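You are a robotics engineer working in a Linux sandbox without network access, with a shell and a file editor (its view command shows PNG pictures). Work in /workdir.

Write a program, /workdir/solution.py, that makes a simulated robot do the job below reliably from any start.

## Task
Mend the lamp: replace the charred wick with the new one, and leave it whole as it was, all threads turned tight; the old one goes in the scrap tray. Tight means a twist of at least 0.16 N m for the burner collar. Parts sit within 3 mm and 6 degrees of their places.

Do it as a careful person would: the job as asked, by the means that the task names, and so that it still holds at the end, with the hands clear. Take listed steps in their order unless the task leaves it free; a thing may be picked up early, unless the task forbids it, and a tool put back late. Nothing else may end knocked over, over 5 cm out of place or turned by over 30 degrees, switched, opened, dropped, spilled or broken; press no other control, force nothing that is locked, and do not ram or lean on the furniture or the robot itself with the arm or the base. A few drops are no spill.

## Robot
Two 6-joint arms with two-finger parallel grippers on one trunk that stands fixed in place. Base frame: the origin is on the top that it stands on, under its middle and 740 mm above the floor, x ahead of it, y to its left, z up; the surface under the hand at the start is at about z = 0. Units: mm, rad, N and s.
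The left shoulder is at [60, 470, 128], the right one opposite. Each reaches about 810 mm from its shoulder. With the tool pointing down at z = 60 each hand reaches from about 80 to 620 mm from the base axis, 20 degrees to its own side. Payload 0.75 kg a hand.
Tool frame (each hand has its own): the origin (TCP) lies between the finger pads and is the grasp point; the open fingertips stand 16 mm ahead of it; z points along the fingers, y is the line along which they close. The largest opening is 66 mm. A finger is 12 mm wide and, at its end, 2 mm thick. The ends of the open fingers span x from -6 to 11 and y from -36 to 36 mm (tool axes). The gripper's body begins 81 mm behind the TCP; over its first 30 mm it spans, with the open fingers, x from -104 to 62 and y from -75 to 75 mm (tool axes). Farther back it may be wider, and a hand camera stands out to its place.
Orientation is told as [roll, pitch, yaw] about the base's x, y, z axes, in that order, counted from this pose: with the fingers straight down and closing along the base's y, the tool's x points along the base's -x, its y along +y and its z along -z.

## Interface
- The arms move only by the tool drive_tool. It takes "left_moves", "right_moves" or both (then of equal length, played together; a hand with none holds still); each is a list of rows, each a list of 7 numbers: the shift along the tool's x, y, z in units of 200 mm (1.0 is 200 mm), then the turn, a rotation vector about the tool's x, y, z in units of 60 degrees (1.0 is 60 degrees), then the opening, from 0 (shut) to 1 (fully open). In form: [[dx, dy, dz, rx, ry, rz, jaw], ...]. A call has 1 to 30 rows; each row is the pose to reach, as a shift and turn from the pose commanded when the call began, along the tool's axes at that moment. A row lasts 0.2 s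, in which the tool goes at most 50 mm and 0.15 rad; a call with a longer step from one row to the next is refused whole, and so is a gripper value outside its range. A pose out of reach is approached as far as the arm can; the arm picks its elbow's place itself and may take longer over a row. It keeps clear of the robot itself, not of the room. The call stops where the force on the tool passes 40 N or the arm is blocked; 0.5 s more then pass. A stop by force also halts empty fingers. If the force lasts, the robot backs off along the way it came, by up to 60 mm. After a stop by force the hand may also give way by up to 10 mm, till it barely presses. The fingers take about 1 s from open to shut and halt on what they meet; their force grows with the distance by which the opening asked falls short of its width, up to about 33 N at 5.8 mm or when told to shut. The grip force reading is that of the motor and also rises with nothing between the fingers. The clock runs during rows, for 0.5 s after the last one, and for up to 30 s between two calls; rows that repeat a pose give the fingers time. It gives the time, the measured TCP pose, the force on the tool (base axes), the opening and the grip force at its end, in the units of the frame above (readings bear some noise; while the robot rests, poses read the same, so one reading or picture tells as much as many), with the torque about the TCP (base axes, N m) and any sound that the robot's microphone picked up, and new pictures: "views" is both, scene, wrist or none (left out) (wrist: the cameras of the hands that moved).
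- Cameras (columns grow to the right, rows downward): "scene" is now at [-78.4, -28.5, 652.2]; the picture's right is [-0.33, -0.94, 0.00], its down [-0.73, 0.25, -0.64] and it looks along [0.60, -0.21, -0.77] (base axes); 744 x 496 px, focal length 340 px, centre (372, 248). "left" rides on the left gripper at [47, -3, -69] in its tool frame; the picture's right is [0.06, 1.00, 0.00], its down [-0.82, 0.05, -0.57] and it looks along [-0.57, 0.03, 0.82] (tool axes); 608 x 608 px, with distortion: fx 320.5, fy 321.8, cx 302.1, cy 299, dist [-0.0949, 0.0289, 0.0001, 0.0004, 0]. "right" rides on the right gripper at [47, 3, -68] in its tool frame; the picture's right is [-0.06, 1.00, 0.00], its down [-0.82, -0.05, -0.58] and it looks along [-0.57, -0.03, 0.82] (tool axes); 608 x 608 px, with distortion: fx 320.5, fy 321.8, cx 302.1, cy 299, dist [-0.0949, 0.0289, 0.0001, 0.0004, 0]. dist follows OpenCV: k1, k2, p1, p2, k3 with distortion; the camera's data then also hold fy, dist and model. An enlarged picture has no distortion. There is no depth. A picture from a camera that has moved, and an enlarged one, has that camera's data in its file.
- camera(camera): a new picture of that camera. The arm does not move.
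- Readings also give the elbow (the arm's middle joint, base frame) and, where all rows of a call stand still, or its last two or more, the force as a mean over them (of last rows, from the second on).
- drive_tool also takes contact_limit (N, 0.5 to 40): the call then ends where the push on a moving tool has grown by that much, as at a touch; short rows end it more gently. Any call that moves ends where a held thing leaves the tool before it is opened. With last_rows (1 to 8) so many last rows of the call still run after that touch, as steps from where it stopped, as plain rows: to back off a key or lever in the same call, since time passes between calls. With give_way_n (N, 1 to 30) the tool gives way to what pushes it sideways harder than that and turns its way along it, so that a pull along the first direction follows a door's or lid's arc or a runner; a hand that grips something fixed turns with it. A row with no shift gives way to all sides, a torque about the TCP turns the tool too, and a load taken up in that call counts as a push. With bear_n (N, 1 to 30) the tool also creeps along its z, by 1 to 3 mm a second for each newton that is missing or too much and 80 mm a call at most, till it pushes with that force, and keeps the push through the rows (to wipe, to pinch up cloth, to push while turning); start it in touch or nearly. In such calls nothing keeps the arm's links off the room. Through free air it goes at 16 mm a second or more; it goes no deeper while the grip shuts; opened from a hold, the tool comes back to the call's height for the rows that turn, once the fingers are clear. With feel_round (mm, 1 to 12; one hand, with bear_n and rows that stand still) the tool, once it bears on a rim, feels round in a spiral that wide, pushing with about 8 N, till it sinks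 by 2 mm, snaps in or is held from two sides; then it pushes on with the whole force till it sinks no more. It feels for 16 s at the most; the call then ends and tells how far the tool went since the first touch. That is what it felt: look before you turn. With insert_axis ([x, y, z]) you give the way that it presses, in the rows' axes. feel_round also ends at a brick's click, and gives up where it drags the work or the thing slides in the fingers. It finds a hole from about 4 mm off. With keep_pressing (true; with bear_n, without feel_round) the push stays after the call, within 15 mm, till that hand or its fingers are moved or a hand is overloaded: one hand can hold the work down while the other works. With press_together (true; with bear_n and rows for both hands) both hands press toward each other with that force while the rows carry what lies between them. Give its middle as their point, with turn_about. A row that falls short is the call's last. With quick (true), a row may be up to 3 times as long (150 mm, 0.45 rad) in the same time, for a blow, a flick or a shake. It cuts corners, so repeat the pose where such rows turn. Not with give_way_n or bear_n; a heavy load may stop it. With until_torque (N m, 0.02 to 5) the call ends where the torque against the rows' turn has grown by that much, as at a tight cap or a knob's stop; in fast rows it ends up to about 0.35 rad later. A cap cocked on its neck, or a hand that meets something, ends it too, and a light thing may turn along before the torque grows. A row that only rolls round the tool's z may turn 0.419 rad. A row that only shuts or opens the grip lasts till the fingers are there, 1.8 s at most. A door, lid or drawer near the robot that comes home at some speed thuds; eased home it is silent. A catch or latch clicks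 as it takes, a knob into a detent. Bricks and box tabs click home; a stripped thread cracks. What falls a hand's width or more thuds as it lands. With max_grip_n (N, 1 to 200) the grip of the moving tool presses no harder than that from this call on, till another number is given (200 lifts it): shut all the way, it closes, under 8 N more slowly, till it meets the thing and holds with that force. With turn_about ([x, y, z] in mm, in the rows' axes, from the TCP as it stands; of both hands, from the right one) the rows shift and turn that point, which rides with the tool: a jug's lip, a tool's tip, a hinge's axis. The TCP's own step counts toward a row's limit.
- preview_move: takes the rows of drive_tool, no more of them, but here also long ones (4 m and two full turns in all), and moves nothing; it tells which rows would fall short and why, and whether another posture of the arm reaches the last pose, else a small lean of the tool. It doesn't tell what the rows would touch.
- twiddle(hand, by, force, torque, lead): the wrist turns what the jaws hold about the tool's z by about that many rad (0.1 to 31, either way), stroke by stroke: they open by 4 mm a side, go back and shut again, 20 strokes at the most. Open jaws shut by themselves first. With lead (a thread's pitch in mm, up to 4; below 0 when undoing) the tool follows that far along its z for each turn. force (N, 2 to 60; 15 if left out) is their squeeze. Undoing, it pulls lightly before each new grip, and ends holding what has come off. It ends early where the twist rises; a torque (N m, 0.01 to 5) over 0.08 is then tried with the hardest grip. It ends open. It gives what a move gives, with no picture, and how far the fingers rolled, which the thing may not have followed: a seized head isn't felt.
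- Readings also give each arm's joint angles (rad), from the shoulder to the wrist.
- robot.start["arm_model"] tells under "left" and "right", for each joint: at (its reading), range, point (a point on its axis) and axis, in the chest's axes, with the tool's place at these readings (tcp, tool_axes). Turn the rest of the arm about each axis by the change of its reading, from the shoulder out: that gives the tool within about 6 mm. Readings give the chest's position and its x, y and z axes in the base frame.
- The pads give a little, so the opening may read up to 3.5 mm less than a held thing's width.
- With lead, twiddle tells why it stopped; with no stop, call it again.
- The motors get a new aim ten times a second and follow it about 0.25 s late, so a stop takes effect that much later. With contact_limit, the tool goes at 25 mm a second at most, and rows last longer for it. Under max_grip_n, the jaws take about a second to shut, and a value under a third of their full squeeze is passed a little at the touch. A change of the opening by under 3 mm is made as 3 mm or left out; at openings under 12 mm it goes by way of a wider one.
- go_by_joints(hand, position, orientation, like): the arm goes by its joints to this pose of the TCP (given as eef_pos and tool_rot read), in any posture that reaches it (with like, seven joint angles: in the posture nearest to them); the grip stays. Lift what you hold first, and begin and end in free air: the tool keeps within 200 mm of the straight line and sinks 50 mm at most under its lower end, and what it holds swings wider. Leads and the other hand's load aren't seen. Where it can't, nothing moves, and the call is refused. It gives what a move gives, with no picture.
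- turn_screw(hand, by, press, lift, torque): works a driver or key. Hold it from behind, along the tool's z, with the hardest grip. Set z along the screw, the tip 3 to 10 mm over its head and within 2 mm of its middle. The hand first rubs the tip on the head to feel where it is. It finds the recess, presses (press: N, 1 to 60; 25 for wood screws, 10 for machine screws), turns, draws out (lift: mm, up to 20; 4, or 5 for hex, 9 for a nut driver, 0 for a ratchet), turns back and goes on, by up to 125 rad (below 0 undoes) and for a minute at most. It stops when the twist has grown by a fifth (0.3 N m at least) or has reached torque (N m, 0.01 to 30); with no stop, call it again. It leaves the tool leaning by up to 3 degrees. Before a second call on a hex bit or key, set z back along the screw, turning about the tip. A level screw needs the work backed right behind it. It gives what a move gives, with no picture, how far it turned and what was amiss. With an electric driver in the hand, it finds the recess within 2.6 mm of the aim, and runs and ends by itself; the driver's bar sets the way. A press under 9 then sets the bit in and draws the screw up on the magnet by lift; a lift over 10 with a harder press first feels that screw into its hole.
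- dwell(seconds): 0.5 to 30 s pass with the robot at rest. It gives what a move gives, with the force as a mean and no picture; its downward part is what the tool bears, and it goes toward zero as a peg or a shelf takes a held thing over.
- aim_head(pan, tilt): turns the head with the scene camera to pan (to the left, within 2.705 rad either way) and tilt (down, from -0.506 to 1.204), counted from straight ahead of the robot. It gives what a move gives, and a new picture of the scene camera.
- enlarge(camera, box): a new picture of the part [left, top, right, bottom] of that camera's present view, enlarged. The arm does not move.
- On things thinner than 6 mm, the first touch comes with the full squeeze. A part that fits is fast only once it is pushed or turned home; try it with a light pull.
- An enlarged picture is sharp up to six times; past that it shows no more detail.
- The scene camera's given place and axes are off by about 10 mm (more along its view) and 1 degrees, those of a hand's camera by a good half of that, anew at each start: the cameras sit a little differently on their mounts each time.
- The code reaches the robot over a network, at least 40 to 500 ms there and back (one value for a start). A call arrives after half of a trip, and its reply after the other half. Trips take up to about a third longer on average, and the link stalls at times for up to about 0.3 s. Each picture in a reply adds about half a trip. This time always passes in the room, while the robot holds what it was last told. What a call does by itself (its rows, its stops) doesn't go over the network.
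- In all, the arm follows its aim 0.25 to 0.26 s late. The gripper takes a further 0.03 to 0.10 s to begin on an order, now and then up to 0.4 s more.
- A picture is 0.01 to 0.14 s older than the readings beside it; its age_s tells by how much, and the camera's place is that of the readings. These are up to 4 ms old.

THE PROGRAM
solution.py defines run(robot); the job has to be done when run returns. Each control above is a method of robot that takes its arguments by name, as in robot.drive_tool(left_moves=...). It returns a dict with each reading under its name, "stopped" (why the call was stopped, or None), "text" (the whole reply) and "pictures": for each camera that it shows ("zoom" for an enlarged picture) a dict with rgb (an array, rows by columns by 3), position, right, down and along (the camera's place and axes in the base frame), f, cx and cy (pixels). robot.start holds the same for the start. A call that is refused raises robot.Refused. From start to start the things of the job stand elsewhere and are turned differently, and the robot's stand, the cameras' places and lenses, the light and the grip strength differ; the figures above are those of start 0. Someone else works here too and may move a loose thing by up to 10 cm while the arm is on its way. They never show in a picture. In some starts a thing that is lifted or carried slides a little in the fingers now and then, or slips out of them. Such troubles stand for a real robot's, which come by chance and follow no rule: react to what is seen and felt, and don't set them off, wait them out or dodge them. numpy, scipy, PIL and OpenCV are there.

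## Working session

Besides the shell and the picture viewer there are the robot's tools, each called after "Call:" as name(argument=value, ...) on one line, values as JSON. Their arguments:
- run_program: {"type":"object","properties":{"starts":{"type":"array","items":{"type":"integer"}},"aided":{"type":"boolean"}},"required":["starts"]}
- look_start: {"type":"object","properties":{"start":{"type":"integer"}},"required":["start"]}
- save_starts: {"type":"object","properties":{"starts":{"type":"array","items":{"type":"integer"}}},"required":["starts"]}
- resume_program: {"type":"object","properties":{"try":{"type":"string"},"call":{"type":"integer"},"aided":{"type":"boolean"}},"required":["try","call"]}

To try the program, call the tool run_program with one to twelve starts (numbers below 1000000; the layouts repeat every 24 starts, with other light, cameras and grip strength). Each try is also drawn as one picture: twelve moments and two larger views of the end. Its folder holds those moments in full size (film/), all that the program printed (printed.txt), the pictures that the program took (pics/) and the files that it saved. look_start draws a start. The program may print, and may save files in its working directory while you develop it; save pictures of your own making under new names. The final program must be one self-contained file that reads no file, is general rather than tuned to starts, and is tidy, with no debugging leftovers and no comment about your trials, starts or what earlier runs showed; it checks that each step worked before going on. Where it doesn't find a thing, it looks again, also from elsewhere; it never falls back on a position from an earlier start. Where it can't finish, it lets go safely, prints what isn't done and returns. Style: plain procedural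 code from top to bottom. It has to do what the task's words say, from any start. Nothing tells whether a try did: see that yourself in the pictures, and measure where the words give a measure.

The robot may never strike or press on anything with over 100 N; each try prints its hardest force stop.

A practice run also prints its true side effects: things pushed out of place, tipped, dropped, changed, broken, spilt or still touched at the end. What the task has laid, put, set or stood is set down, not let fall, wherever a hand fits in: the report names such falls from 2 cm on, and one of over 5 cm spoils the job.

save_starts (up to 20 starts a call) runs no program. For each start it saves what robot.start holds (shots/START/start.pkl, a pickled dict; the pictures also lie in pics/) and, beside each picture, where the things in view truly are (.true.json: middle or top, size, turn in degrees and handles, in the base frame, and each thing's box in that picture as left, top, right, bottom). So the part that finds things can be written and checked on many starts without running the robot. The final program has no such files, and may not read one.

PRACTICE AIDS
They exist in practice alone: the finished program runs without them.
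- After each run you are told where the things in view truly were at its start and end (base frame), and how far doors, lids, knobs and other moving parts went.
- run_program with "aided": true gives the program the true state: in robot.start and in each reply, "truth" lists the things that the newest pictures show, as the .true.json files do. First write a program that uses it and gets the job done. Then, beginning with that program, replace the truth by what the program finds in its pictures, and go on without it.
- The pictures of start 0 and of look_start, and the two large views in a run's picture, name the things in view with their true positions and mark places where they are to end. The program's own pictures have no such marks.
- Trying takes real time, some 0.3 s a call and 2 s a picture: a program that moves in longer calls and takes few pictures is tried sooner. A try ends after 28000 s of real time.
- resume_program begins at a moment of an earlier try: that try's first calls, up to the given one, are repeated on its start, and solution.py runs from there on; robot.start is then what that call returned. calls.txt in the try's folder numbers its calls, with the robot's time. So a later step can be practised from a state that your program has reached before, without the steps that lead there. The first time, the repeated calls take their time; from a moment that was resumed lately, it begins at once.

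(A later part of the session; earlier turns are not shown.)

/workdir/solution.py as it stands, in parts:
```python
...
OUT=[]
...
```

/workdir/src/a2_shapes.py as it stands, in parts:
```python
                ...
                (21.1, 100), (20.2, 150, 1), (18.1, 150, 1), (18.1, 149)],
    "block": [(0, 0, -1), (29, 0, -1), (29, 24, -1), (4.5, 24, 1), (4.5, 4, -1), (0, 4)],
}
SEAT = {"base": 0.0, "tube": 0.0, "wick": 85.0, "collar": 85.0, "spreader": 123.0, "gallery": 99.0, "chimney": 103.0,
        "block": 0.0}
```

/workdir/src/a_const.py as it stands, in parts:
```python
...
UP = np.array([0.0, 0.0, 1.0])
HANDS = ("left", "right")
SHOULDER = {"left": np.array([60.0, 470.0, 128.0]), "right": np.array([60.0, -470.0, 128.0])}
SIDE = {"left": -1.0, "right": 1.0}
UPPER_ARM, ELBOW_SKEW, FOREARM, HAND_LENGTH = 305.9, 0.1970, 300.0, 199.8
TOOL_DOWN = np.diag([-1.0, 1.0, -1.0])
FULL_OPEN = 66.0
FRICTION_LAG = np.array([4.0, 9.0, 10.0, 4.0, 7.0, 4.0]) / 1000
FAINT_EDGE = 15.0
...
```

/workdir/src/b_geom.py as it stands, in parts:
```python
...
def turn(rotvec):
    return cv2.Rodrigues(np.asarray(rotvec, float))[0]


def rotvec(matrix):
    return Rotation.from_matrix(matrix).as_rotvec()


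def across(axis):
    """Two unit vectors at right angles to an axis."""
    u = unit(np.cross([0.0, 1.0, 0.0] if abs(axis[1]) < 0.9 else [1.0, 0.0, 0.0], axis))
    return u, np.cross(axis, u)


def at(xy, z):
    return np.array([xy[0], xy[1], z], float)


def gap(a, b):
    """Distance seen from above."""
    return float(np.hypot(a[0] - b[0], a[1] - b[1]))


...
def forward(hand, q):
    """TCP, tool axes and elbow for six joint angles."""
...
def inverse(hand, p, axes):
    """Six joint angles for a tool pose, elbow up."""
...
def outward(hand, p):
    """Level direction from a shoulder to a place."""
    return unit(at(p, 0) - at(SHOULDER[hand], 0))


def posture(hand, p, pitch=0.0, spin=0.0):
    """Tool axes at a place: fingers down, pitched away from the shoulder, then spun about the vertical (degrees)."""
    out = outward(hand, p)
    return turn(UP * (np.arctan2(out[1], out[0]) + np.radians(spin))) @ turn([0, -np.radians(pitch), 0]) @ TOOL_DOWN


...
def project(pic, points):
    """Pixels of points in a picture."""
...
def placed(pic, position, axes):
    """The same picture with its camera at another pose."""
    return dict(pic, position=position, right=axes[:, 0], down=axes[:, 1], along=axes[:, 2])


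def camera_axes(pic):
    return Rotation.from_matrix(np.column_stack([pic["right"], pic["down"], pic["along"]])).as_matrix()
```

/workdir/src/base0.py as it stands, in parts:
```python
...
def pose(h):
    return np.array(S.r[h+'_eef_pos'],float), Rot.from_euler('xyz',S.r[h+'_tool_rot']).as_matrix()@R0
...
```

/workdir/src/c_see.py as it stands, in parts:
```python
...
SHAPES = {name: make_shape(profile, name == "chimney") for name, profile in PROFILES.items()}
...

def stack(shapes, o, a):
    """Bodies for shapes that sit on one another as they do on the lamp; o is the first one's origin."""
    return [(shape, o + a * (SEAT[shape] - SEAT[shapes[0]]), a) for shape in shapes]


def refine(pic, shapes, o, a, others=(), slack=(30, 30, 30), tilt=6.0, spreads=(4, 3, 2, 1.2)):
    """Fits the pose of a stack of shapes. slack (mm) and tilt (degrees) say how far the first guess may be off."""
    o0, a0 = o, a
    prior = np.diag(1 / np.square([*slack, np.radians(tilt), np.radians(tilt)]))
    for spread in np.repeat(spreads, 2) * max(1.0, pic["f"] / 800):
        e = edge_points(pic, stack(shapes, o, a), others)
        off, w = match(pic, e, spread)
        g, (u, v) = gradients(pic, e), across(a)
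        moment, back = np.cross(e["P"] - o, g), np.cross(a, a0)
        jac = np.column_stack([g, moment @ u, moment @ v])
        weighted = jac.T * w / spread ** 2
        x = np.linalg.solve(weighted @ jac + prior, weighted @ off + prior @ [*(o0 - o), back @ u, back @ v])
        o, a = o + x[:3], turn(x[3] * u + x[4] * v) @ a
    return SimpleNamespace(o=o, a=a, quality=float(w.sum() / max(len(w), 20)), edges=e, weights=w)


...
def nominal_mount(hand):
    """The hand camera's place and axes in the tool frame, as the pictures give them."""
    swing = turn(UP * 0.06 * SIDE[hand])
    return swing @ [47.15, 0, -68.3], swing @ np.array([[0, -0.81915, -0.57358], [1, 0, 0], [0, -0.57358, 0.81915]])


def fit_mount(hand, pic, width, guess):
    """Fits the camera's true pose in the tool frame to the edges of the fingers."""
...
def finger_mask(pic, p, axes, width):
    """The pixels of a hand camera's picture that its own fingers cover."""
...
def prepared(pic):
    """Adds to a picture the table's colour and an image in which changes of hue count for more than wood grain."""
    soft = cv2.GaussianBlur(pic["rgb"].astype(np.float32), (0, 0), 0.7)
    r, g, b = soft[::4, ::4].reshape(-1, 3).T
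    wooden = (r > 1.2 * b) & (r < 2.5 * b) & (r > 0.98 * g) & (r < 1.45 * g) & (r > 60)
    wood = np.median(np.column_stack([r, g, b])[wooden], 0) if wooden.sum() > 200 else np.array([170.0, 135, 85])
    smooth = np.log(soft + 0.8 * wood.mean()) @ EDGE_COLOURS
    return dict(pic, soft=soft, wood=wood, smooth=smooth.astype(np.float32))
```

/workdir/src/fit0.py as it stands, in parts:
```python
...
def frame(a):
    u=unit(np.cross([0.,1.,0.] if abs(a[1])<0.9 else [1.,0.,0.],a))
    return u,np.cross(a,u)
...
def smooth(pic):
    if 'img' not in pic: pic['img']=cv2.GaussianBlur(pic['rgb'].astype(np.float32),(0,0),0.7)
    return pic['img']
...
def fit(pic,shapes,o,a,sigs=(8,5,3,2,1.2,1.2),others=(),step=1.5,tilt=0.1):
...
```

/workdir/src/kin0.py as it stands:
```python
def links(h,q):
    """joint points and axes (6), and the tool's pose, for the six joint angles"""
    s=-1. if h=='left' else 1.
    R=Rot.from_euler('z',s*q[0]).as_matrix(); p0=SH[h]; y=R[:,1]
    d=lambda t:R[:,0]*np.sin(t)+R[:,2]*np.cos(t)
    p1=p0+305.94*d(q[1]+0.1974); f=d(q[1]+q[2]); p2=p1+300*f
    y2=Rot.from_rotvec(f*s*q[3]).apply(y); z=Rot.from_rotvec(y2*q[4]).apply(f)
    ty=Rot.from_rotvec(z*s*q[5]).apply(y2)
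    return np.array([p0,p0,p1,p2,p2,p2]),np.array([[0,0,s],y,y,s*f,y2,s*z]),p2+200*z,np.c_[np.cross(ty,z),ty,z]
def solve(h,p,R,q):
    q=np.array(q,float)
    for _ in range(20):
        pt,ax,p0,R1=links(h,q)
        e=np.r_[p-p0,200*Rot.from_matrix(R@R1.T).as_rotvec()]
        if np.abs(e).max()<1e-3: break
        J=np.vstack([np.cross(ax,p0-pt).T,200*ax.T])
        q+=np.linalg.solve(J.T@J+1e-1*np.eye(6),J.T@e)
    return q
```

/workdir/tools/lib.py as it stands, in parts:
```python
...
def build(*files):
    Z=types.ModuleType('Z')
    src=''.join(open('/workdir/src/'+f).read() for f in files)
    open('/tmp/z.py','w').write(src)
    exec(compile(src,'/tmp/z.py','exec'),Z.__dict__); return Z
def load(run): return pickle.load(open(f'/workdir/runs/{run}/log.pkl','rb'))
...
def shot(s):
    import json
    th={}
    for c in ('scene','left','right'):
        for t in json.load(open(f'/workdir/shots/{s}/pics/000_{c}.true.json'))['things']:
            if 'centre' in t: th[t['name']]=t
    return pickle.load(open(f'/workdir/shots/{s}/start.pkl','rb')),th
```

View /workdir/view/a.png

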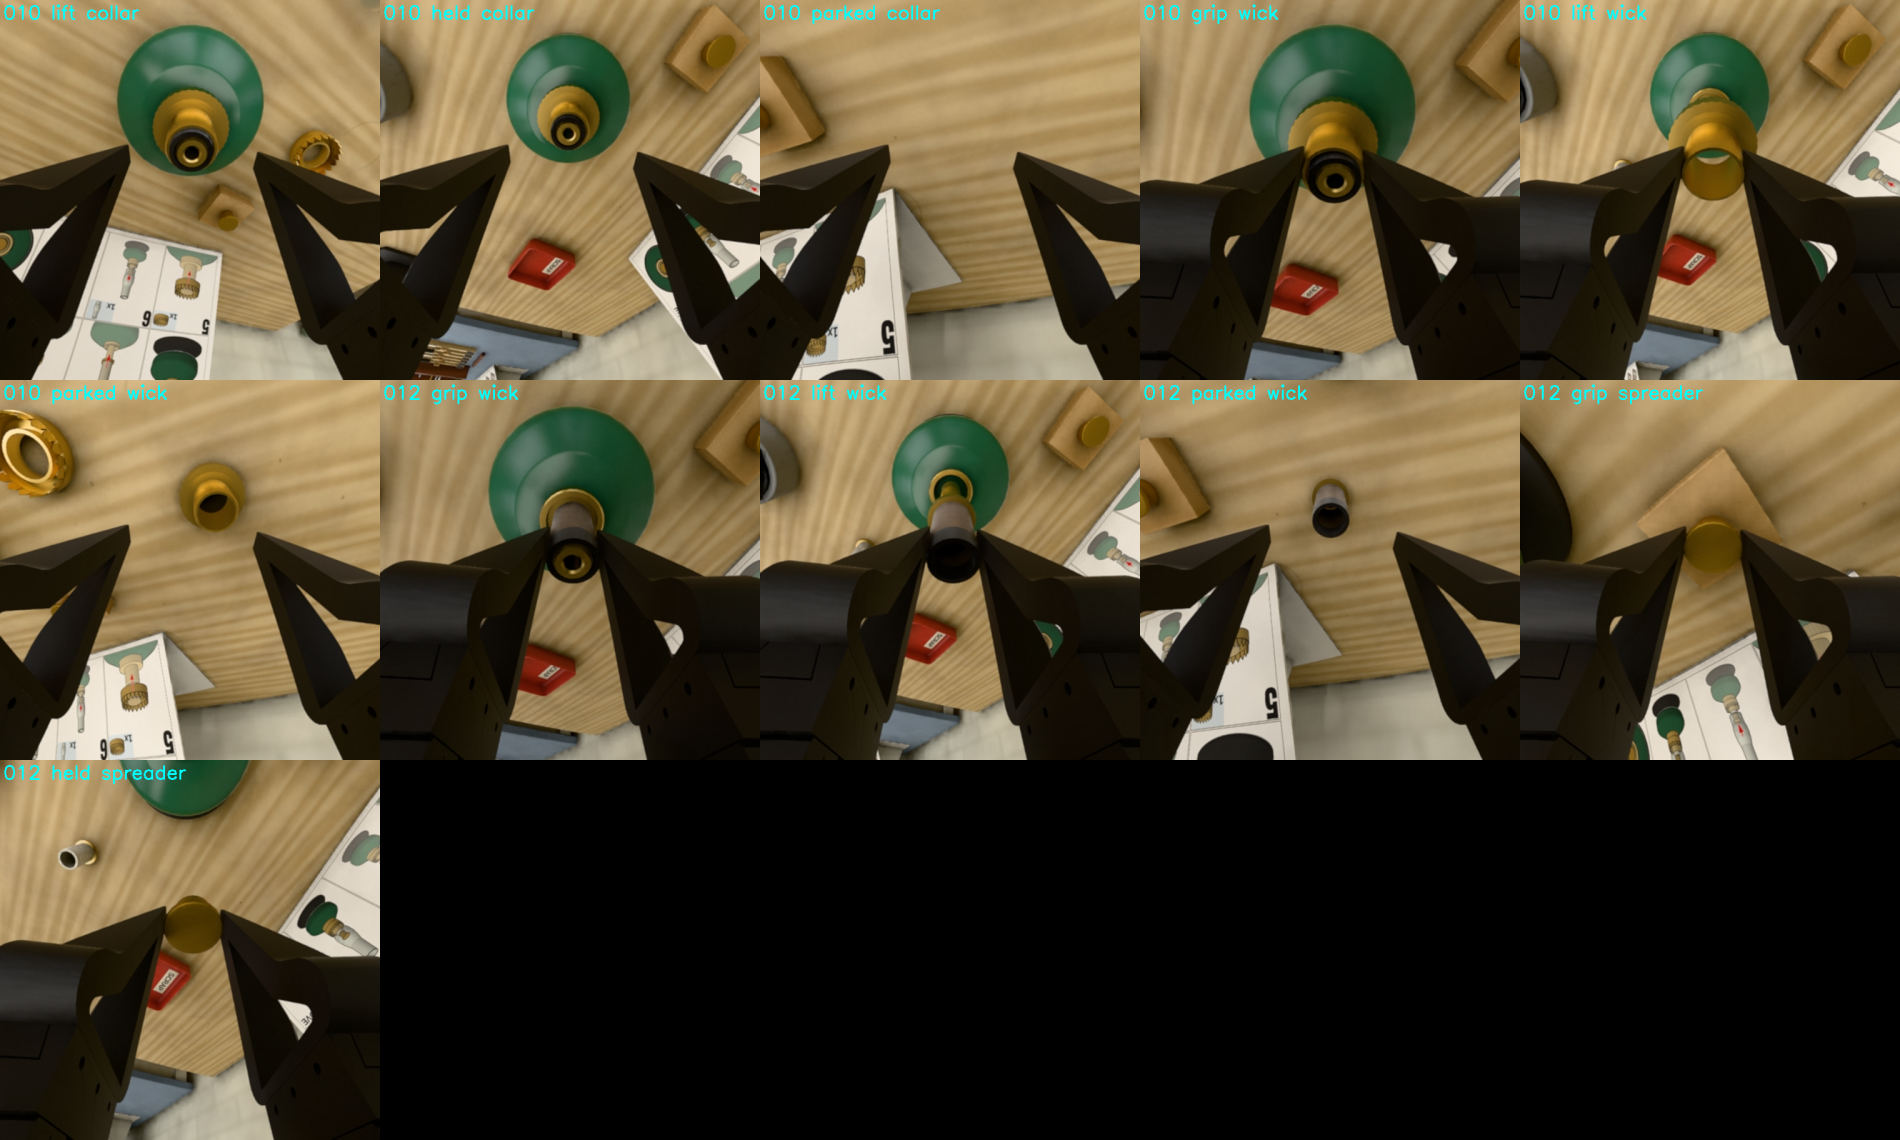

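```bash
cd /workdir; mkdir -p old/src2; cp src/*.py old/src2/; mkdir -p old/exp; mv src/e[1-7].py src/base0.py src/fit0.py src/kin0.py old/exp/
python3 - <<'E'
import re
s=open('src/a2_shapes.py').read()
i=s.index('SEAT = {')
s=s[:i].replace('''(4.5, 4, -1), (0, 4)],
}''','''(4.5, 4, -1), (0, 4)],
    "tray": [(0, 0, -1), (75, 0, -1), (75, 30, -1), (0, 30)],
}''')+'''
# The loose parts: where they are gripped, how wide they are there, the squeeze, their height when seated on the lamp
# and the heights of their foot at which they have to find their way over or into something.
PARTS = {
    "chimney": SimpleNamespace(grip=108, width=41, force=16, seat=103, entries=(160, 123)),
    "gallery": SimpleNamespace(grip=11, width=57.5, force=16, seat=99, entries=(160, 131)),
    "spreader": SimpleNamespace(grip=35, width=27.5, force=16, seat=123, entries=(141,)),
    "collar": SimpleNamespace(grip=11, width=53, force=18, seat=85, entries=(141, 132)),
    "old wick": SimpleNamespace(grip=43, width=24, force=12, seat=85, entries=(141,)),
    "new wick": SimpleNamespace(grip=43, width=24, force=12, seat=85, entries=(141, 93)),
}
BLOCK_TOP, BLOCK_SEAT, TRAY_FLOOR, THREAD_START = 24.0, 6.0, 4.0, 90.3

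# How things look: the radius and the heights of their coloured body, the least and the most of its redness,
# warmth and lightness against the table, and the share of their outline that a true fit finds.
BRASS = (-0.15, 0.5, -9), (0.45, 9, 9)
LOOKS = {
    "lamp": (62, 40, 70, (-9, -9, -9), (-0.3, 9, 9), 0.4),
    "tray": (67, 10, 20, (0.5, -9, -9), (9, 9, 9), 0.0),
    "block": (32, 10, 24, (-0.05, 0.17, -0.9), (0.35, 0.95, 9), 0.5),
    "new wick": (12.5, 8, 55, (-0.25, -0.9, -9), (0.1, -0.15, 9), 0.3),
    "old wick": (12.5, 8, 55, (-0.25, -0.9, -9), (0.3, -0.05, -0.1), 0.3),
    "chimney": (24, 10, 145, (-0.25, -0.8, -0.5), (0.1, -0.08, 9), 0.18),
    "gallery": (28, 3, 20, *BRASS, 0.35),
    "collar": (22, 5, 40, *BRASS, 0.35),
    "spreader": (13, 20, 37, *BRASS, 0.35),
}

S = SimpleNamespace()


class Trouble(Exception):
    """A step that could not be done."""
'''
open('src/a2_shapes.py','w').write(s)

s=open('src/c_see.py').read()
s=s.replace('''def stack(shapes, o, a):
    """Bodies for shapes that sit on one another as they do on the lamp; o is the first one's origin."""
    return [(shape, o + a * (SEAT[shape] - SEAT[shapes[0]]), a) for shape in shapes]
''','''def stack(shapes, o, a):
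    """Bodies for shapes (name, height) on one axis."""
    return [(shape, o + a * height, a) for shape, height in shapes]
''')
s=s.replace('''np.square([*slack, np.radians(tilt), np.radians(tilt)]))''','''np.square([*slack, *np.radians(tilt) * np.ones(2)]))''')
s=s.replace('''    """Adds to a picture the table's colour and an image in which changes of hue count for more than wood grain."""''','''    """Adds to a picture its tints against the table, and an image in which hue counts for more than wood grain."""''')
s=s.replace('''    return dict(pic, soft=soft, wood=wood, smooth=smooth.astype(np.float32))''','''    tint = np.log((soft + 8) / (wood + 8)) @ np.array([[1, -1, 0], [1, 0, -1], [1 / 3, 1 / 3, 1 / 3]]).T
    return dict(pic, soft=soft, tint=tint, smooth=smooth.astype(np.float32))''')
open('src/c_see.py','w').write(s)
E
cat > src/d_arm.py <<'E'


# ---------------------------------------------------------------- the arms

def command(name, **arguments):
    """Calls the robot and keeps the newest readings."""
    reply = getattr(S.robot, name)(**arguments)
    if "left_eef_pos" in reply:
        S.readings = reply
    return reply


def read_joints(hand):
    return np.array(S.readings[hand + "_joint angles"], float)[[0, 1, 3, 4, 5, 6]]


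def width(hand):
    return float(S.readings[hand + "_grip_width"])


def joint_errors(q, errors):
    fore = np.sin(q[1] + q[2])
    return errors[:6] + [0, errors[6] * (np.sin(q[1] + ELBOW_SKEW) + 0.6 * fore - 1), errors[7] * (fore - 1), 0, 0, 0]


def true_pose(hand, q, errors=None):
    """Where the tool is for joint readings: errors holds six joint offsets, two sags and a shift in x and y."""
    errors = S.arm[hand].errors if errors is None else errors
    p, axes, _ = forward(hand, q + joint_errors(q, errors))
    return p + at(errors[8:], 0), axes


def joints_for(hand, p, axes):
    """The joint readings at which the tool truly has a pose."""
    errors = S.arm[hand].errors
    q = inverse(hand, p - at(errors[8:], 0), axes)
    return q - joint_errors(q, errors)


def reachable(hand, p, axes):
    q = joints_for(hand, p, axes)
    return bool((q > JOINT_LIMITS[0]).all() and (q < JOINT_LIMITS[1]).all()) and gap(p, SHOULDER[hand]) > 220


def tool(hand):
    return true_pose(hand, S.arm[hand].q)


def set_up_arm(hand):
    q = read_joints(hand)
    S.arm[hand] = SimpleNamespace(errors=np.zeros(10), mount=nominal_mount(hand), sights=[], q=q, aim=q, jaw=1.0,
                                  lag={1: FRICTION_LAG.copy(), -1: -FRICTION_LAG}, lesson=None)


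def send(hand, aims, **options):
    """Drives through joint aims, in rows as short as the robot asks; raises Trouble if it is stopped."""
    arm, steps = S.arm[hand], []
    for before, after in zip([arm.aim, *aims], aims):
        (p0, axes0, _), (p1, axes1, _) = forward(hand, before), forward(hand, after)
        widest = 0.38 if np.allclose(before[:5], after[:5]) else 0.135
        count = int(max(np.linalg.norm(p1 - p0) / 45, max(np.linalg.norm(rotvec(axes1 @ axes0.T)),
                                                          abs(after[5] - before[5])) / widest)) + 1
        steps += list(np.linspace(before, after, count + 1)[1:])
    for first in range(0, len(steps), 30):
        p0, axes0, _ = forward(hand, arm.aim)
        rows = []
        for q in steps[first:first + 30]:
            p, axes, _ = forward(hand, q)
            rows.append([*(axes0.T @ (p - p0) / 200).tolist(), *(rotvec(axes0.T @ axes) / np.radians(60)).tolist(),
                         arm.jaw])
        stopped = command("drive_tool", **{hand + "_moves": rows}, views="none", **options)["stopped"]
        arm.q, arm.lesson = read_joints(hand), None
        arm.aim = arm.q + (arm.lag[1] + arm.lag[-1]) / 2 if stopped else q
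        if stopped:
            raise Trouble(f"the {hand} arm was stopped: {stopped}")


def learn_lag(hand):
    """Learns from the last free move how far each joint stays behind its aim, either way."""
    arm = S.arm[hand]
    if arm.lesson is None:
        return
    (start, way, travel), arm.lesson = arm.lesson, None
    for j in np.flatnonzero(way):
        sign = int(way[j])
        change = np.clip(arm.aim[j] - arm.q[j] - arm.lag[sign][j], -0.02, 0.02)
        if travel[j] > 0.02:
            arm.lag[-sign][j] += 0.4 * change
        arm.lag[sign][j] += change if abs(arm.q[j] - start[j]) < 0.001 else 0.7 * change
        if sign * (arm.lag[sign][j] - arm.lag[-sign][j]) < FRICTION_LAG[j] * 0.5:
            arm.lag[-sign][j] = arm.lag[sign][j] - sign * FRICTION_LAG[j] * 0.5


def follow(hand, path, free=True):
    """Drives through joint readings, each joint's aim set ahead by its friction."""
    learn_lag(hand)
    arm = S.arm[hand]
    start = q = arm.q
    aims, way, travel = [], np.zeros(6), np.zeros(6)
    ahead = np.clip(arm.aim - q, arm.lag[-1], arm.lag[1])
    for target in path:
        moving = np.abs(target - q) > 0.0007
        now = np.where(moving, np.sign(target - q), way)
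        travel = np.where(now == way, travel, 0) + moving * np.abs(target - q)
        way, q = now, np.where(moving, target, q)
        ahead = np.where(way > 0, arm.lag[1], np.where(way < 0, arm.lag[-1], ahead))
        aims.append(q + ahead)
    send(hand, aims + aims[-1:])
    arm.lesson = (start, way, travel) if free else None


def shares(size, speed):
    """How much of a move is done after each row, eased at both ends."""
    count = int(np.ceil(size / speed)) + 2
    pace = np.minimum(1, np.minimum(np.arange(count) + 1, count - np.arange(count)) / 3)
    return np.cumsum(pace) / pace.sum()


def move(hand, pose, speed=12.0, within=None, free=True):
    """Moves straight to a nearby pose at speed (mm a row) and, with within (mm), settles that near to it."""
    (p0, axes0), (p1, axes1) = tool(hand), pose
    swing = rotvec(axes1 @ axes0.T)
    path = [joints_for(hand, p0 + share * (p1 - p0), turn(share * swing) @ axes0)
            for share in shares(max(np.linalg.norm(p1 - p0), 100 * np.linalg.norm(swing)), speed)]
    if np.linalg.norm(true_pose(hand, path[-1])[0] - p1) > 2 or path[-1][4] > 2.19:
        raise Trouble(f"the {hand} arm can't reach {np.round(p1)}")
    follow(hand, path, free)
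    for _ in range(3 if within else 0):
        p, axes = tool(hand)
        if max(np.linalg.norm(p - p1), 100 * np.linalg.norm(rotvec(axes @ axes1.T))) < within:
            break
        follow(hand, path[-1:])


def set_jaws(hand, opening, force=None):
    learn_lag(hand)
    arm = S.arm[hand]
    arm.jaw = float(np.clip(opening / FULL_OPEN, 0, 1))
    send(hand, [arm.aim], **({} if force is None else {"max_grip_n": force}))


def in_world(hand, pic):
    """A hand camera's picture with the camera's true pose, the tool's pose and the fingers' mask."""
    position, axes = nominal_mount(hand)
    read_axes = camera_axes(pic) @ axes.T
    q = inverse(hand, pic["position"] - read_axes @ position, read_axes)
    p, tool_axes = true_pose(hand, q)
    position, axes = S.arm[hand].mount
    pic = placed(prepared(pic), p + tool_axes @ position, tool_axes @ axes)
    return dict(pic, q=q, tool=(p, tool_axes), fingers=finger_mask(pic, p, tool_axes, width(hand)))


def look(hand):
    """A new picture; its camera's place also gives the joints more finely than their own readings."""
    pic = in_world(hand, command("camera", camera=hand)["pictures"][hand])
    S.arm[hand].q = pic["q"]
    return pic


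def calibrate_mount(hand):
    """Finds how the camera sits on the hand from a picture of the open fingers."""
    pic = prepared(command("camera", camera=hand)["pictures"][hand])
    guesses = [(0, 0, 0), (9, 0, 0), (-9, 0, 0), (0, 0, 9), (0, 0, -9), (0, 7, 0), (0, -7, 0)]
    quality, position, axes = max((fit_mount(hand, pic, width(hand), g) for g in guesses), key=lambda fit: fit[0])
    S.arm[hand].mount = position, axes
    return quality


def add_sight(hand, pic, fit, lamp):
    """Learns the arm's errors anew from all its sights of the lamp; returns the worst misfit."""
    arm, (p, axes) = S.arm[hand], pic["tool"]
    arm.sights.append((pic["q"], axes.T @ (fit.o + 70 * fit.a - p), axes.T @ fit.a, at(lamp, 70)))
    usual = np.array([0, 0, 0, 0, 0, 0, 0.002, 0.008, 0, 0])
    spread = np.array([0.025, 0.015, 0.015, 0.06, 0.035, 0.05, 0.003, 0.006, 12, 12])

    def misfit(x):
        errors, rows = usual + x * spread, [x]
        for q, middle, axis, place in arm.sights:
            p, axes = true_pose(hand, q, errors)
            rows += [(p + axes @ middle - place) / 0.5, (axes @ axis)[:2] / 0.004]
        return np.concatenate(rows)

    best = least_squares(misfit, (arm.errors - usual) / spread, loss="soft_l1", f_scale=2.5)
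    arm.errors = usual + best.x * spread
    return float(np.abs(best.fun[10:]).max())
E
python3 - <<'E'
s=open('/workdir/src/a_const.py').read()
s=s.replace('FULL_OPEN = 66.0\n','''JOINT_LIMITS = np.array([[-2.9, -1.6, 0.62, -1.4, 0.45, -2.9], [2.9, 1.17, 2.9, 1.4, 2.13, 2.9]])
FULL_OPEN = 66.0
PADS = np.array([1.0, 0.0, 8.0])
''')
open('/workdir/src/a_const.py','w').write(s)
E
cd tools; python3 - <<'E'
from lib import *
Z=build('a_const.py','a2_shapes.py','b_geom.py')
for d,z,p in ((520,239,0),(520,205,0),(560,50,0),(560,120,0),(520,290,30),(665,50,30),(728,50,45),(240,325,0),(260,20,0),(300,200,0),(400,290,0),(400,290,30),(300,120,30),(260,120,30),(593,205,30)):
    P=Z.SHOULDER['left']*[1,1,0]+[d*.6,-d*.8,z]; R=Z.posture('left',P,p); q=Z.inverse('left',P,R)
    print(d,z,p,q,np.linalg.norm(P-199.8*R[:,2]-Z.SHOULDER['left']).round())
E
```

```text
520 239 0 [ 0.93  0.82  0.23  0.    2.09 -0.  ] 606.0
520 205 0 [ 0.93  0.65  0.67 -0.    1.82 -0.  ] 589.0
560 50 0 [ 0.93  0.83  0.86 -0.    1.45 -0.  ] 573.0
560 120 0 [ 0.93  0.83  0.63 -0.    1.68 -0.  ] 592.0
520 290 30 [ 0.93  0.23  1.16  0.    1.23 -0.  ] 537.0
665 50 30 [ 0.93  0.88  0.86  0.    0.88 -0.  ] 573.0
728 50 45 [ 0.93  1.04  0.65 -0.    0.66  0.  ] 590.0
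240 325 0 [ 0.93 -0.34  1.6  -0.    1.89 -0.  ] 464.0
260 20 0 [ 0.93 -0.04  2.39 -0.    0.79 -0.  ] 276.0
300 200 0 [ 0.93 -0.19  1.88 -0.    1.46 -0.  ] 405.0
400 290 0 [ 0.93  0.17  1.14 -0.    1.83 -0.  ] 539.0
400 290 30 [ 0.93 -0.19  1.67  0.    1.14 -0.  ] 450.0
300 120 30 [ 0.93 -0.42  2.45  0.    0.59 -0.  ] 259.0
260 120 30 [ 0.93 -0.58  2.56  0.    0.64 -0.  ] 230.0
593 205 30 [ 0.93  0.49  1.04  0.    1.09 -0.  ] 553.0
```

```bash
cd /workdir; ls src; wc -l src/*.py; grep -n "JOINT_LIMITS\|PADS" src/a_const.py
cat > src/e_world.py <<'E'


# ---------------------------------------------------------------- what stands where, and the way between

def add_thing(name, o, on=None):
    """on is None for the table, or the lamp, the block, the tray or a hand; a held thing's pose is in the tool frame."""
    S.things[name] = SimpleNamespace(o=np.array(o, float), a=UP, on=on)


def shape_of(name):
    return "base" if name == "lamp" else name.split()[-1]


def host_of(name):
    """The thing that has to be seen to know where this one is."""
    return S.things[name].on if S.things[name].on in ("lamp", "block") else name


def pose_of(name):
    thing = S.things[name]
    if thing.on in HANDS:
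        p, axes = tool(thing.on)
        return p + axes @ thing.o, axes @ thing.a
    if host_of(name) != name:
        o, a = pose_of(thing.on)
        return o + a * thing.o[2], a
    return thing.o, thing.a


def held(hand):
    return next((name for name, thing in S.things.items() if thing.on == hand), None)


def pile(name):
    """The shapes (name, height) of a thing and of all that sits on it."""
    riders = [(shape_of(part), S.things[part].o[2]) for part in S.things if part != name and host_of(part) == name]
    return [(shape_of(name), 0.0)] + [("tube", 0.0)] * (name == "lamp") + riders


def bodies(*without):
    """The bodies of all things but the named ones and what sits on those."""
    found = []
    for name in S.things:
        if name not in without and host_of(name) not in without:
            found += stack(pile(name)[:2 if name == "lamp" else 1], *pose_of(name))
    return found


def hand_balls(opening, load=None):
    """Balls (x, y, z, radius) in the tool frame that cover the hand and its load (shape, origin, axis)."""
    balls = [(55, 0, -80, 28), (0, 0, -150, 45), (0, 0, -200, 45)]
    balls += [(x, y, -106, 27) for x in (-78, -40, 0, 36) for y in (-50, 0, 50)]
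    balls += [(x, side * (opening / 2 + y), z, r) for side in (1, -1)
              for x, y, z, r in ((3, 1, 12, 5), (2, 5, -4, 10), (0, 10, -24, 16), (-3, 22, -55, 26))]
    if load is not None:
        shape, o, a = SHAPES[load[0]], *load[1:]
        u, v = across(a)
        balls += [(*(o + a * z + shape.radius * (u * np.cos(t) + v * np.sin(t))), 0)
                  for z in np.linspace(0, shape.top, 4) for t in np.arange(8) * np.pi / 4]
    return np.array(balls, float)


def clearance(hand, pose, balls, obstacles, floor=-np.inf):
    """The least distance between the arm at a pose and the obstacles, the leaflet, the robot's pole and a floor."""
    p, axes = pose
    elbow = forward(hand, inverse(hand, p, axes))[2]
    points = np.vstack([p + balls[:, :3] @ axes.T, np.linspace(p - HAND_LENGTH * axes[:, 2], elbow, 5)])
    radii = np.r_[balls[:, 3], [40.0] * 5]
    room = points[:, 2] - floor
    cylinders = [(o, a, OBSTACLE_RADIUS.get(name, SHAPES[name].radius), SHAPES[name].top) for name, o, a in obstacles]
    for o, a, radius, top in cylinders + [(at(xy, 0), UP, radius, top) for *xy, radius, top in ROBOT_FEET]:
        z = (points - o) @ a
        out, over = np.linalg.norm(points - o - z[:, None] * a, axis=1) - radius, np.maximum(z - top, -z)
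        room = np.minimum(room, np.hypot(np.maximum(out, 0), np.maximum(over, 0)) + np.minimum(np.maximum(out, over), 0))
    if S.leaflet is not None:
        foot, front, half = S.leaflet
        d = points - foot
        room = np.minimum(room, np.max([d @ (front * 0.91 + UP * 0.42), np.abs(d @ np.cross(UP, front)) - half,
                                        points[:, 2] - 275], 0))
    return float((room - radii).min())


def balls_now(hand):
    name = held(hand)
    return hand_balls(width(hand), name and (shape_of(name), S.things[name].o, S.things[name].a))


def raised(hand, pose, height):
    """A pose lifted to a height, drawn back toward the shoulder as far as the reach asks."""
    p, axes = pose
    for back in range(0, 200, 15):
        place = at(p, max(p[2], height)) - outward(hand, p) * back
        if height <= p[2] or reachable(hand, place, axes):
            return joints_for(hand, place, axes)
    return joints_for(hand, p, axes)


def joint_path(hand, corners):
    """Joint readings, a row each, from one corner of a route to the next."""
    path = []
    for a, b in zip(corners, corners[1:]):
        (p0, axes0), (p1, axes1) = true_pose(hand, a), true_pose(hand, b)
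        size = max(np.linalg.norm(p1 - p0), 230 * np.linalg.norm(rotvec(axes1 @ axes0.T)), 230 * np.abs(b - a).max())
        path += [a + share * (b - a) for share in shares(size, 28.0)] if size > 0.5 else []
    return path or corners[-1:]


def travel(hand, pose, within=None):
    """Takes the shortest of some routes up, over and down that keeps well clear of everything."""
    start, balls, obstacles = tool(hand), balls_now(hand), bodies(held(hand))
    if not reachable(hand, *pose):
        raise Trouble(f"the {hand} arm can't reach {np.round(pose[0])}")
    ends = [(end[0], clearance(hand, end, balls, obstacles, 70)) for end in (start, pose)]
    heights = sorted({(max(a, start[0][2]), max(b, pose[0][2])) for a in range(0, 381, 45) for b in (0, a - 45, a)}
                     | {(start[0][2], max(b, pose[0][2])) for b in range(0, 381, 45)}, key=sum)
    best = -np.inf, None
    for first, second in heights:
        path = joint_path(hand, [S.arm[hand].q, raised(hand, start, first), raised(hand, pose, second),
                                 joints_for(hand, *pose)])
        spare = np.inf
        for q in path:
            step = true_pose(hand, q)
            wanted = min(TRAVEL_ROOM, *(room + 0.3 * np.linalg.norm(step[0] - p) for p, room in ends))
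            spare = min(spare, clearance(hand, step, balls, obstacles, 70) - wanted + 3)
            if spare < best[0]:
                break
        best = max(best, (spare, path), key=lambda route: route[0])
        if spare >= 0:
            break
    if best[0] < -0.5 * TRAVEL_ROOM:
        raise Trouble(f"the {hand} arm has no free way to {np.round(pose[0])}")
    follow(hand, best[1])
    if within:
        move(hand, pose, within=within)


def rest(hand):
    """Takes a hand to its own side, out of the other's way and the head's view."""
    place = at(SHOULDER[hand] + [240, 0, 0], 325)
    if np.linalg.norm(tool(hand)[0] - place) > 40:
        travel(hand, (place, posture(hand, place)))


def take_turn(hand):
    """Only one hand at a time works between the shoulders."""
    rest(HANDS[hand == "left"])
E
python3 - <<'E'
s=open('/workdir/src/a2_shapes.py').read()
s=s.replace('''BLOCK_TOP, BLOCK_SEAT''','''OBSTACLE_RADIUS = {"tube": 12, "block": 43, "tray": 86}
BLOCK_TOP, BLOCK_SEAT''')
open('/workdir/src/a2_shapes.py','w').write(s)
s=open('/workdir/src/a_const.py').read()
s=s.replace('FULL_OPEN = 66.0\n','''ROBOT_FEET = [(0, 0, 62, 70), (0, 0, 38, 700), (60, 470, 112, 100), (60, -470, 112, 100)]
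TRAVEL_ROOM = 28.0
FULL_OPEN = 66.0
''')
open('/workdir/src/a_const.py','w').write(s)
E
cat > src/dev.py <<'E'


import pickle
LOG=[]; TRUTH={}; TAG=['']; OUT=[]
_command=command
def note_truth(r):
    for t in r.get('truth') or []:
        if 'centre' in t: TRUTH[t['name']]=t
def snap():
    import copy
    return copy.deepcopy({k:v for k,v in vars(S).items() if k not in ('robot','readings','scene')})
def command(name,**kw):
    before=snap()
    r=_command(name,**kw); note_truth(r)
    pics={c:dict(p,rgb=cv2.imencode('.jpg',p['rgb'],[1,97,cv2.IMWRITE_JPEG_SAMPLING_FACTOR,cv2.IMWRITE_JPEG_SAMPLING_FACTOR_444])[1]) for c,p in r.get('pictures',{}).items() if 'rgb' in p}
    import sys
    f=sys._getframe(1); chain=[]
    while f and f.f_code.co_name!='run': chain.append(f.f_code.co_name); f=f.f_back
    LOG.append(dict(name=name,tag=TAG[0],chain='<'.join(chain),kw=kw,text=r.get('text'),pics=pics,state={k:v for k,v in S.readings.items() if k not in('pictures','text','truth')},truth=dict(TRUTH),S=before))
    if r.get('stopped'): say('STOPPED',name,r['stopped'])
    if r.get('sound') or r.get('sounds'): say('SOUND',r.get('sound'),r.get('sounds'))
    return r
def say(*a):
    np.set_printoptions(suppress=True,precision=2,linewidth=200)
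    OUT.append('[%d %.0fs] '%(len(LOG),S.readings['t'])+' '.join(('%.2f'%x if isinstance(x,float) else str(x)) for x in a))
def save():
    pickle.dump(LOG,open('log.pkl','wb')); open('say.txt','w').write('\n'.join(OUT)+'\n')
    pickle.dump(dict(S=snap(),state={k:v for k,v in S.readings.items() if k not in('pictures','text','truth')},truth=TRUTH),open('end.pkl','wb'))
NAMES={'lamp':'oil lamp base','tray':'scrap tray','block':'spreader block','new wick':'new wick','old wick':'charred wick','chimney':'glass chimney','gallery':'chimney gallery','collar':'burner collar','spreader':'flame spreader'}
def T(n):
    t=TRUTH.get(NAMES[n])
    return np.full(3,np.nan) if t is None else np.array([*t['centre'][:2],t['foot_top_z'][0]],float)
def tr(n):
    t=TRUTH.get(NAMES[n]); return '' if t is None else 'true %s y%d t%d'%(T(n).astype(int),t['yaw'],t['tilt'])
def st(h,*tag):
    r=S.readings; q=S.arm[h].q
    say(*tag,tool(h)[0],'F',np.array(r[h+'_wrist_force']),'Tz',r[h+'_torque'][2],'spin %.1f lag %.0f'%(np.degrees(q[5])*SIDE[h],1000*(S.arm[h].aim[5]-q[5])*SIDE[h]),'w',r[h+'_grip_width'],r[h+'_finger_force'])
E
cat > src/ex.py <<'E'


def run(robot):
    try: note_truth(robot.start); job(robot)
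    except Exception:
        import traceback; say(traceback.format_exc())
    save()
E
cat > src/x1.py <<'E'
def job(robot):
    S.robot, S.readings, S.arm, S.things, S.leaflet = robot, robot.start, {}, {}, None
    for hand in HANDS:
        set_up_arm(hand)
        say(hand,calibrate_mount(hand),S.arm[hand].mount[0])
    for hand in HANDS:
        rest(hand); say(hand,calibrate_mount(hand),S.arm[hand].mount[0])
    pic=command('aim_head',pan=0.0,tilt=1.0)['pictures']['scene']
    for n in ('lamp','new wick','block'):
        if NAMES[n] in TRUTH:
            o=T(n); u=project(pic,o+[0,0,70 if n=='lamp' else 25]); h=62 if n=='lamp' else 42
            TAG[0]=n; command('enlarge',camera='scene',box=[int(u[0]-h*1.5),int(u[1]-h),int(u[0]+h*1.5),int(u[1]+h)])
    print(list(S.readings))
E
cat > tools/mk.sh <<'E'
#!/bin/bash
cd /workdir/src; cat a_const.py a2_shapes.py b_geom.py c_see.py d_arm.py e_world.py "$@" > ../solution.py; python3 -m py_compile ../solution.py
E
tools/mk.sh dev.py ex.py x1.py
cd tools; python3 - <<'E'
from lib import *
import time
Z=build('a_const.py','a2_shapes.py','b_geom.py','c_see.py','d_arm.py','e_world.py')
for s in range(0,24,3):
    st,th=shot(s); S=Z.S; S.readings=st; S.arm={}; S.things={}; S.leaflet=None
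    for h in Z.HANDS:
        Z.set_up_arm(h); P=[]
        Z.follow=lambda hand,path,free=True: P.extend(path)
        t=time.time(); Z.rest(h)
        if P: print(s,h,len(P),'minz %.0f'%min(Z.true_pose(h,q)[0][2] for q in P),'%.2fs'%(time.time()-t),end=' | ')
    print()
E
```

```text
a2_shapes.py
a_const.py
b_geom.py
c_see.py
d_arm.py
dev.py
ex.py
resume.py
   53 src/a2_shapes.py
   29 src/a_const.py
  130 src/b_geom.py
  222 src/c_see.py
  185 src/d_arm.py
   28 src/dev.py
   31 src/ex.py
    5 src/resume.py
  683 total
19:JOINT_LIMITS = np.array([[-2.9, -1.6, 0.62, -1.4, 0.45, -2.9], [2.9, 1.17, 2.9, 1.4, 2.13, 2.9]])
21:PADS = np.array([1.0, 0.0, 8.0])
0 left 16 minz 310 0.01s | 0 right 15 minz 309 0.01s | 
3 left 8 minz 310 0.00s | 
6 left 13 minz 310 0.01s | 
9 left 12 minz 309 0.01s | 
12 left 9 minz 310 0.00s | 
15 left 16 minz 310 0.01s | 15 right 15 minz 309 0.01s | 
18 left 13 minz 310 0.01s | 18 right 16 minz 310 0.01s | 
21 left 12 minz 311 0.01s | 
```

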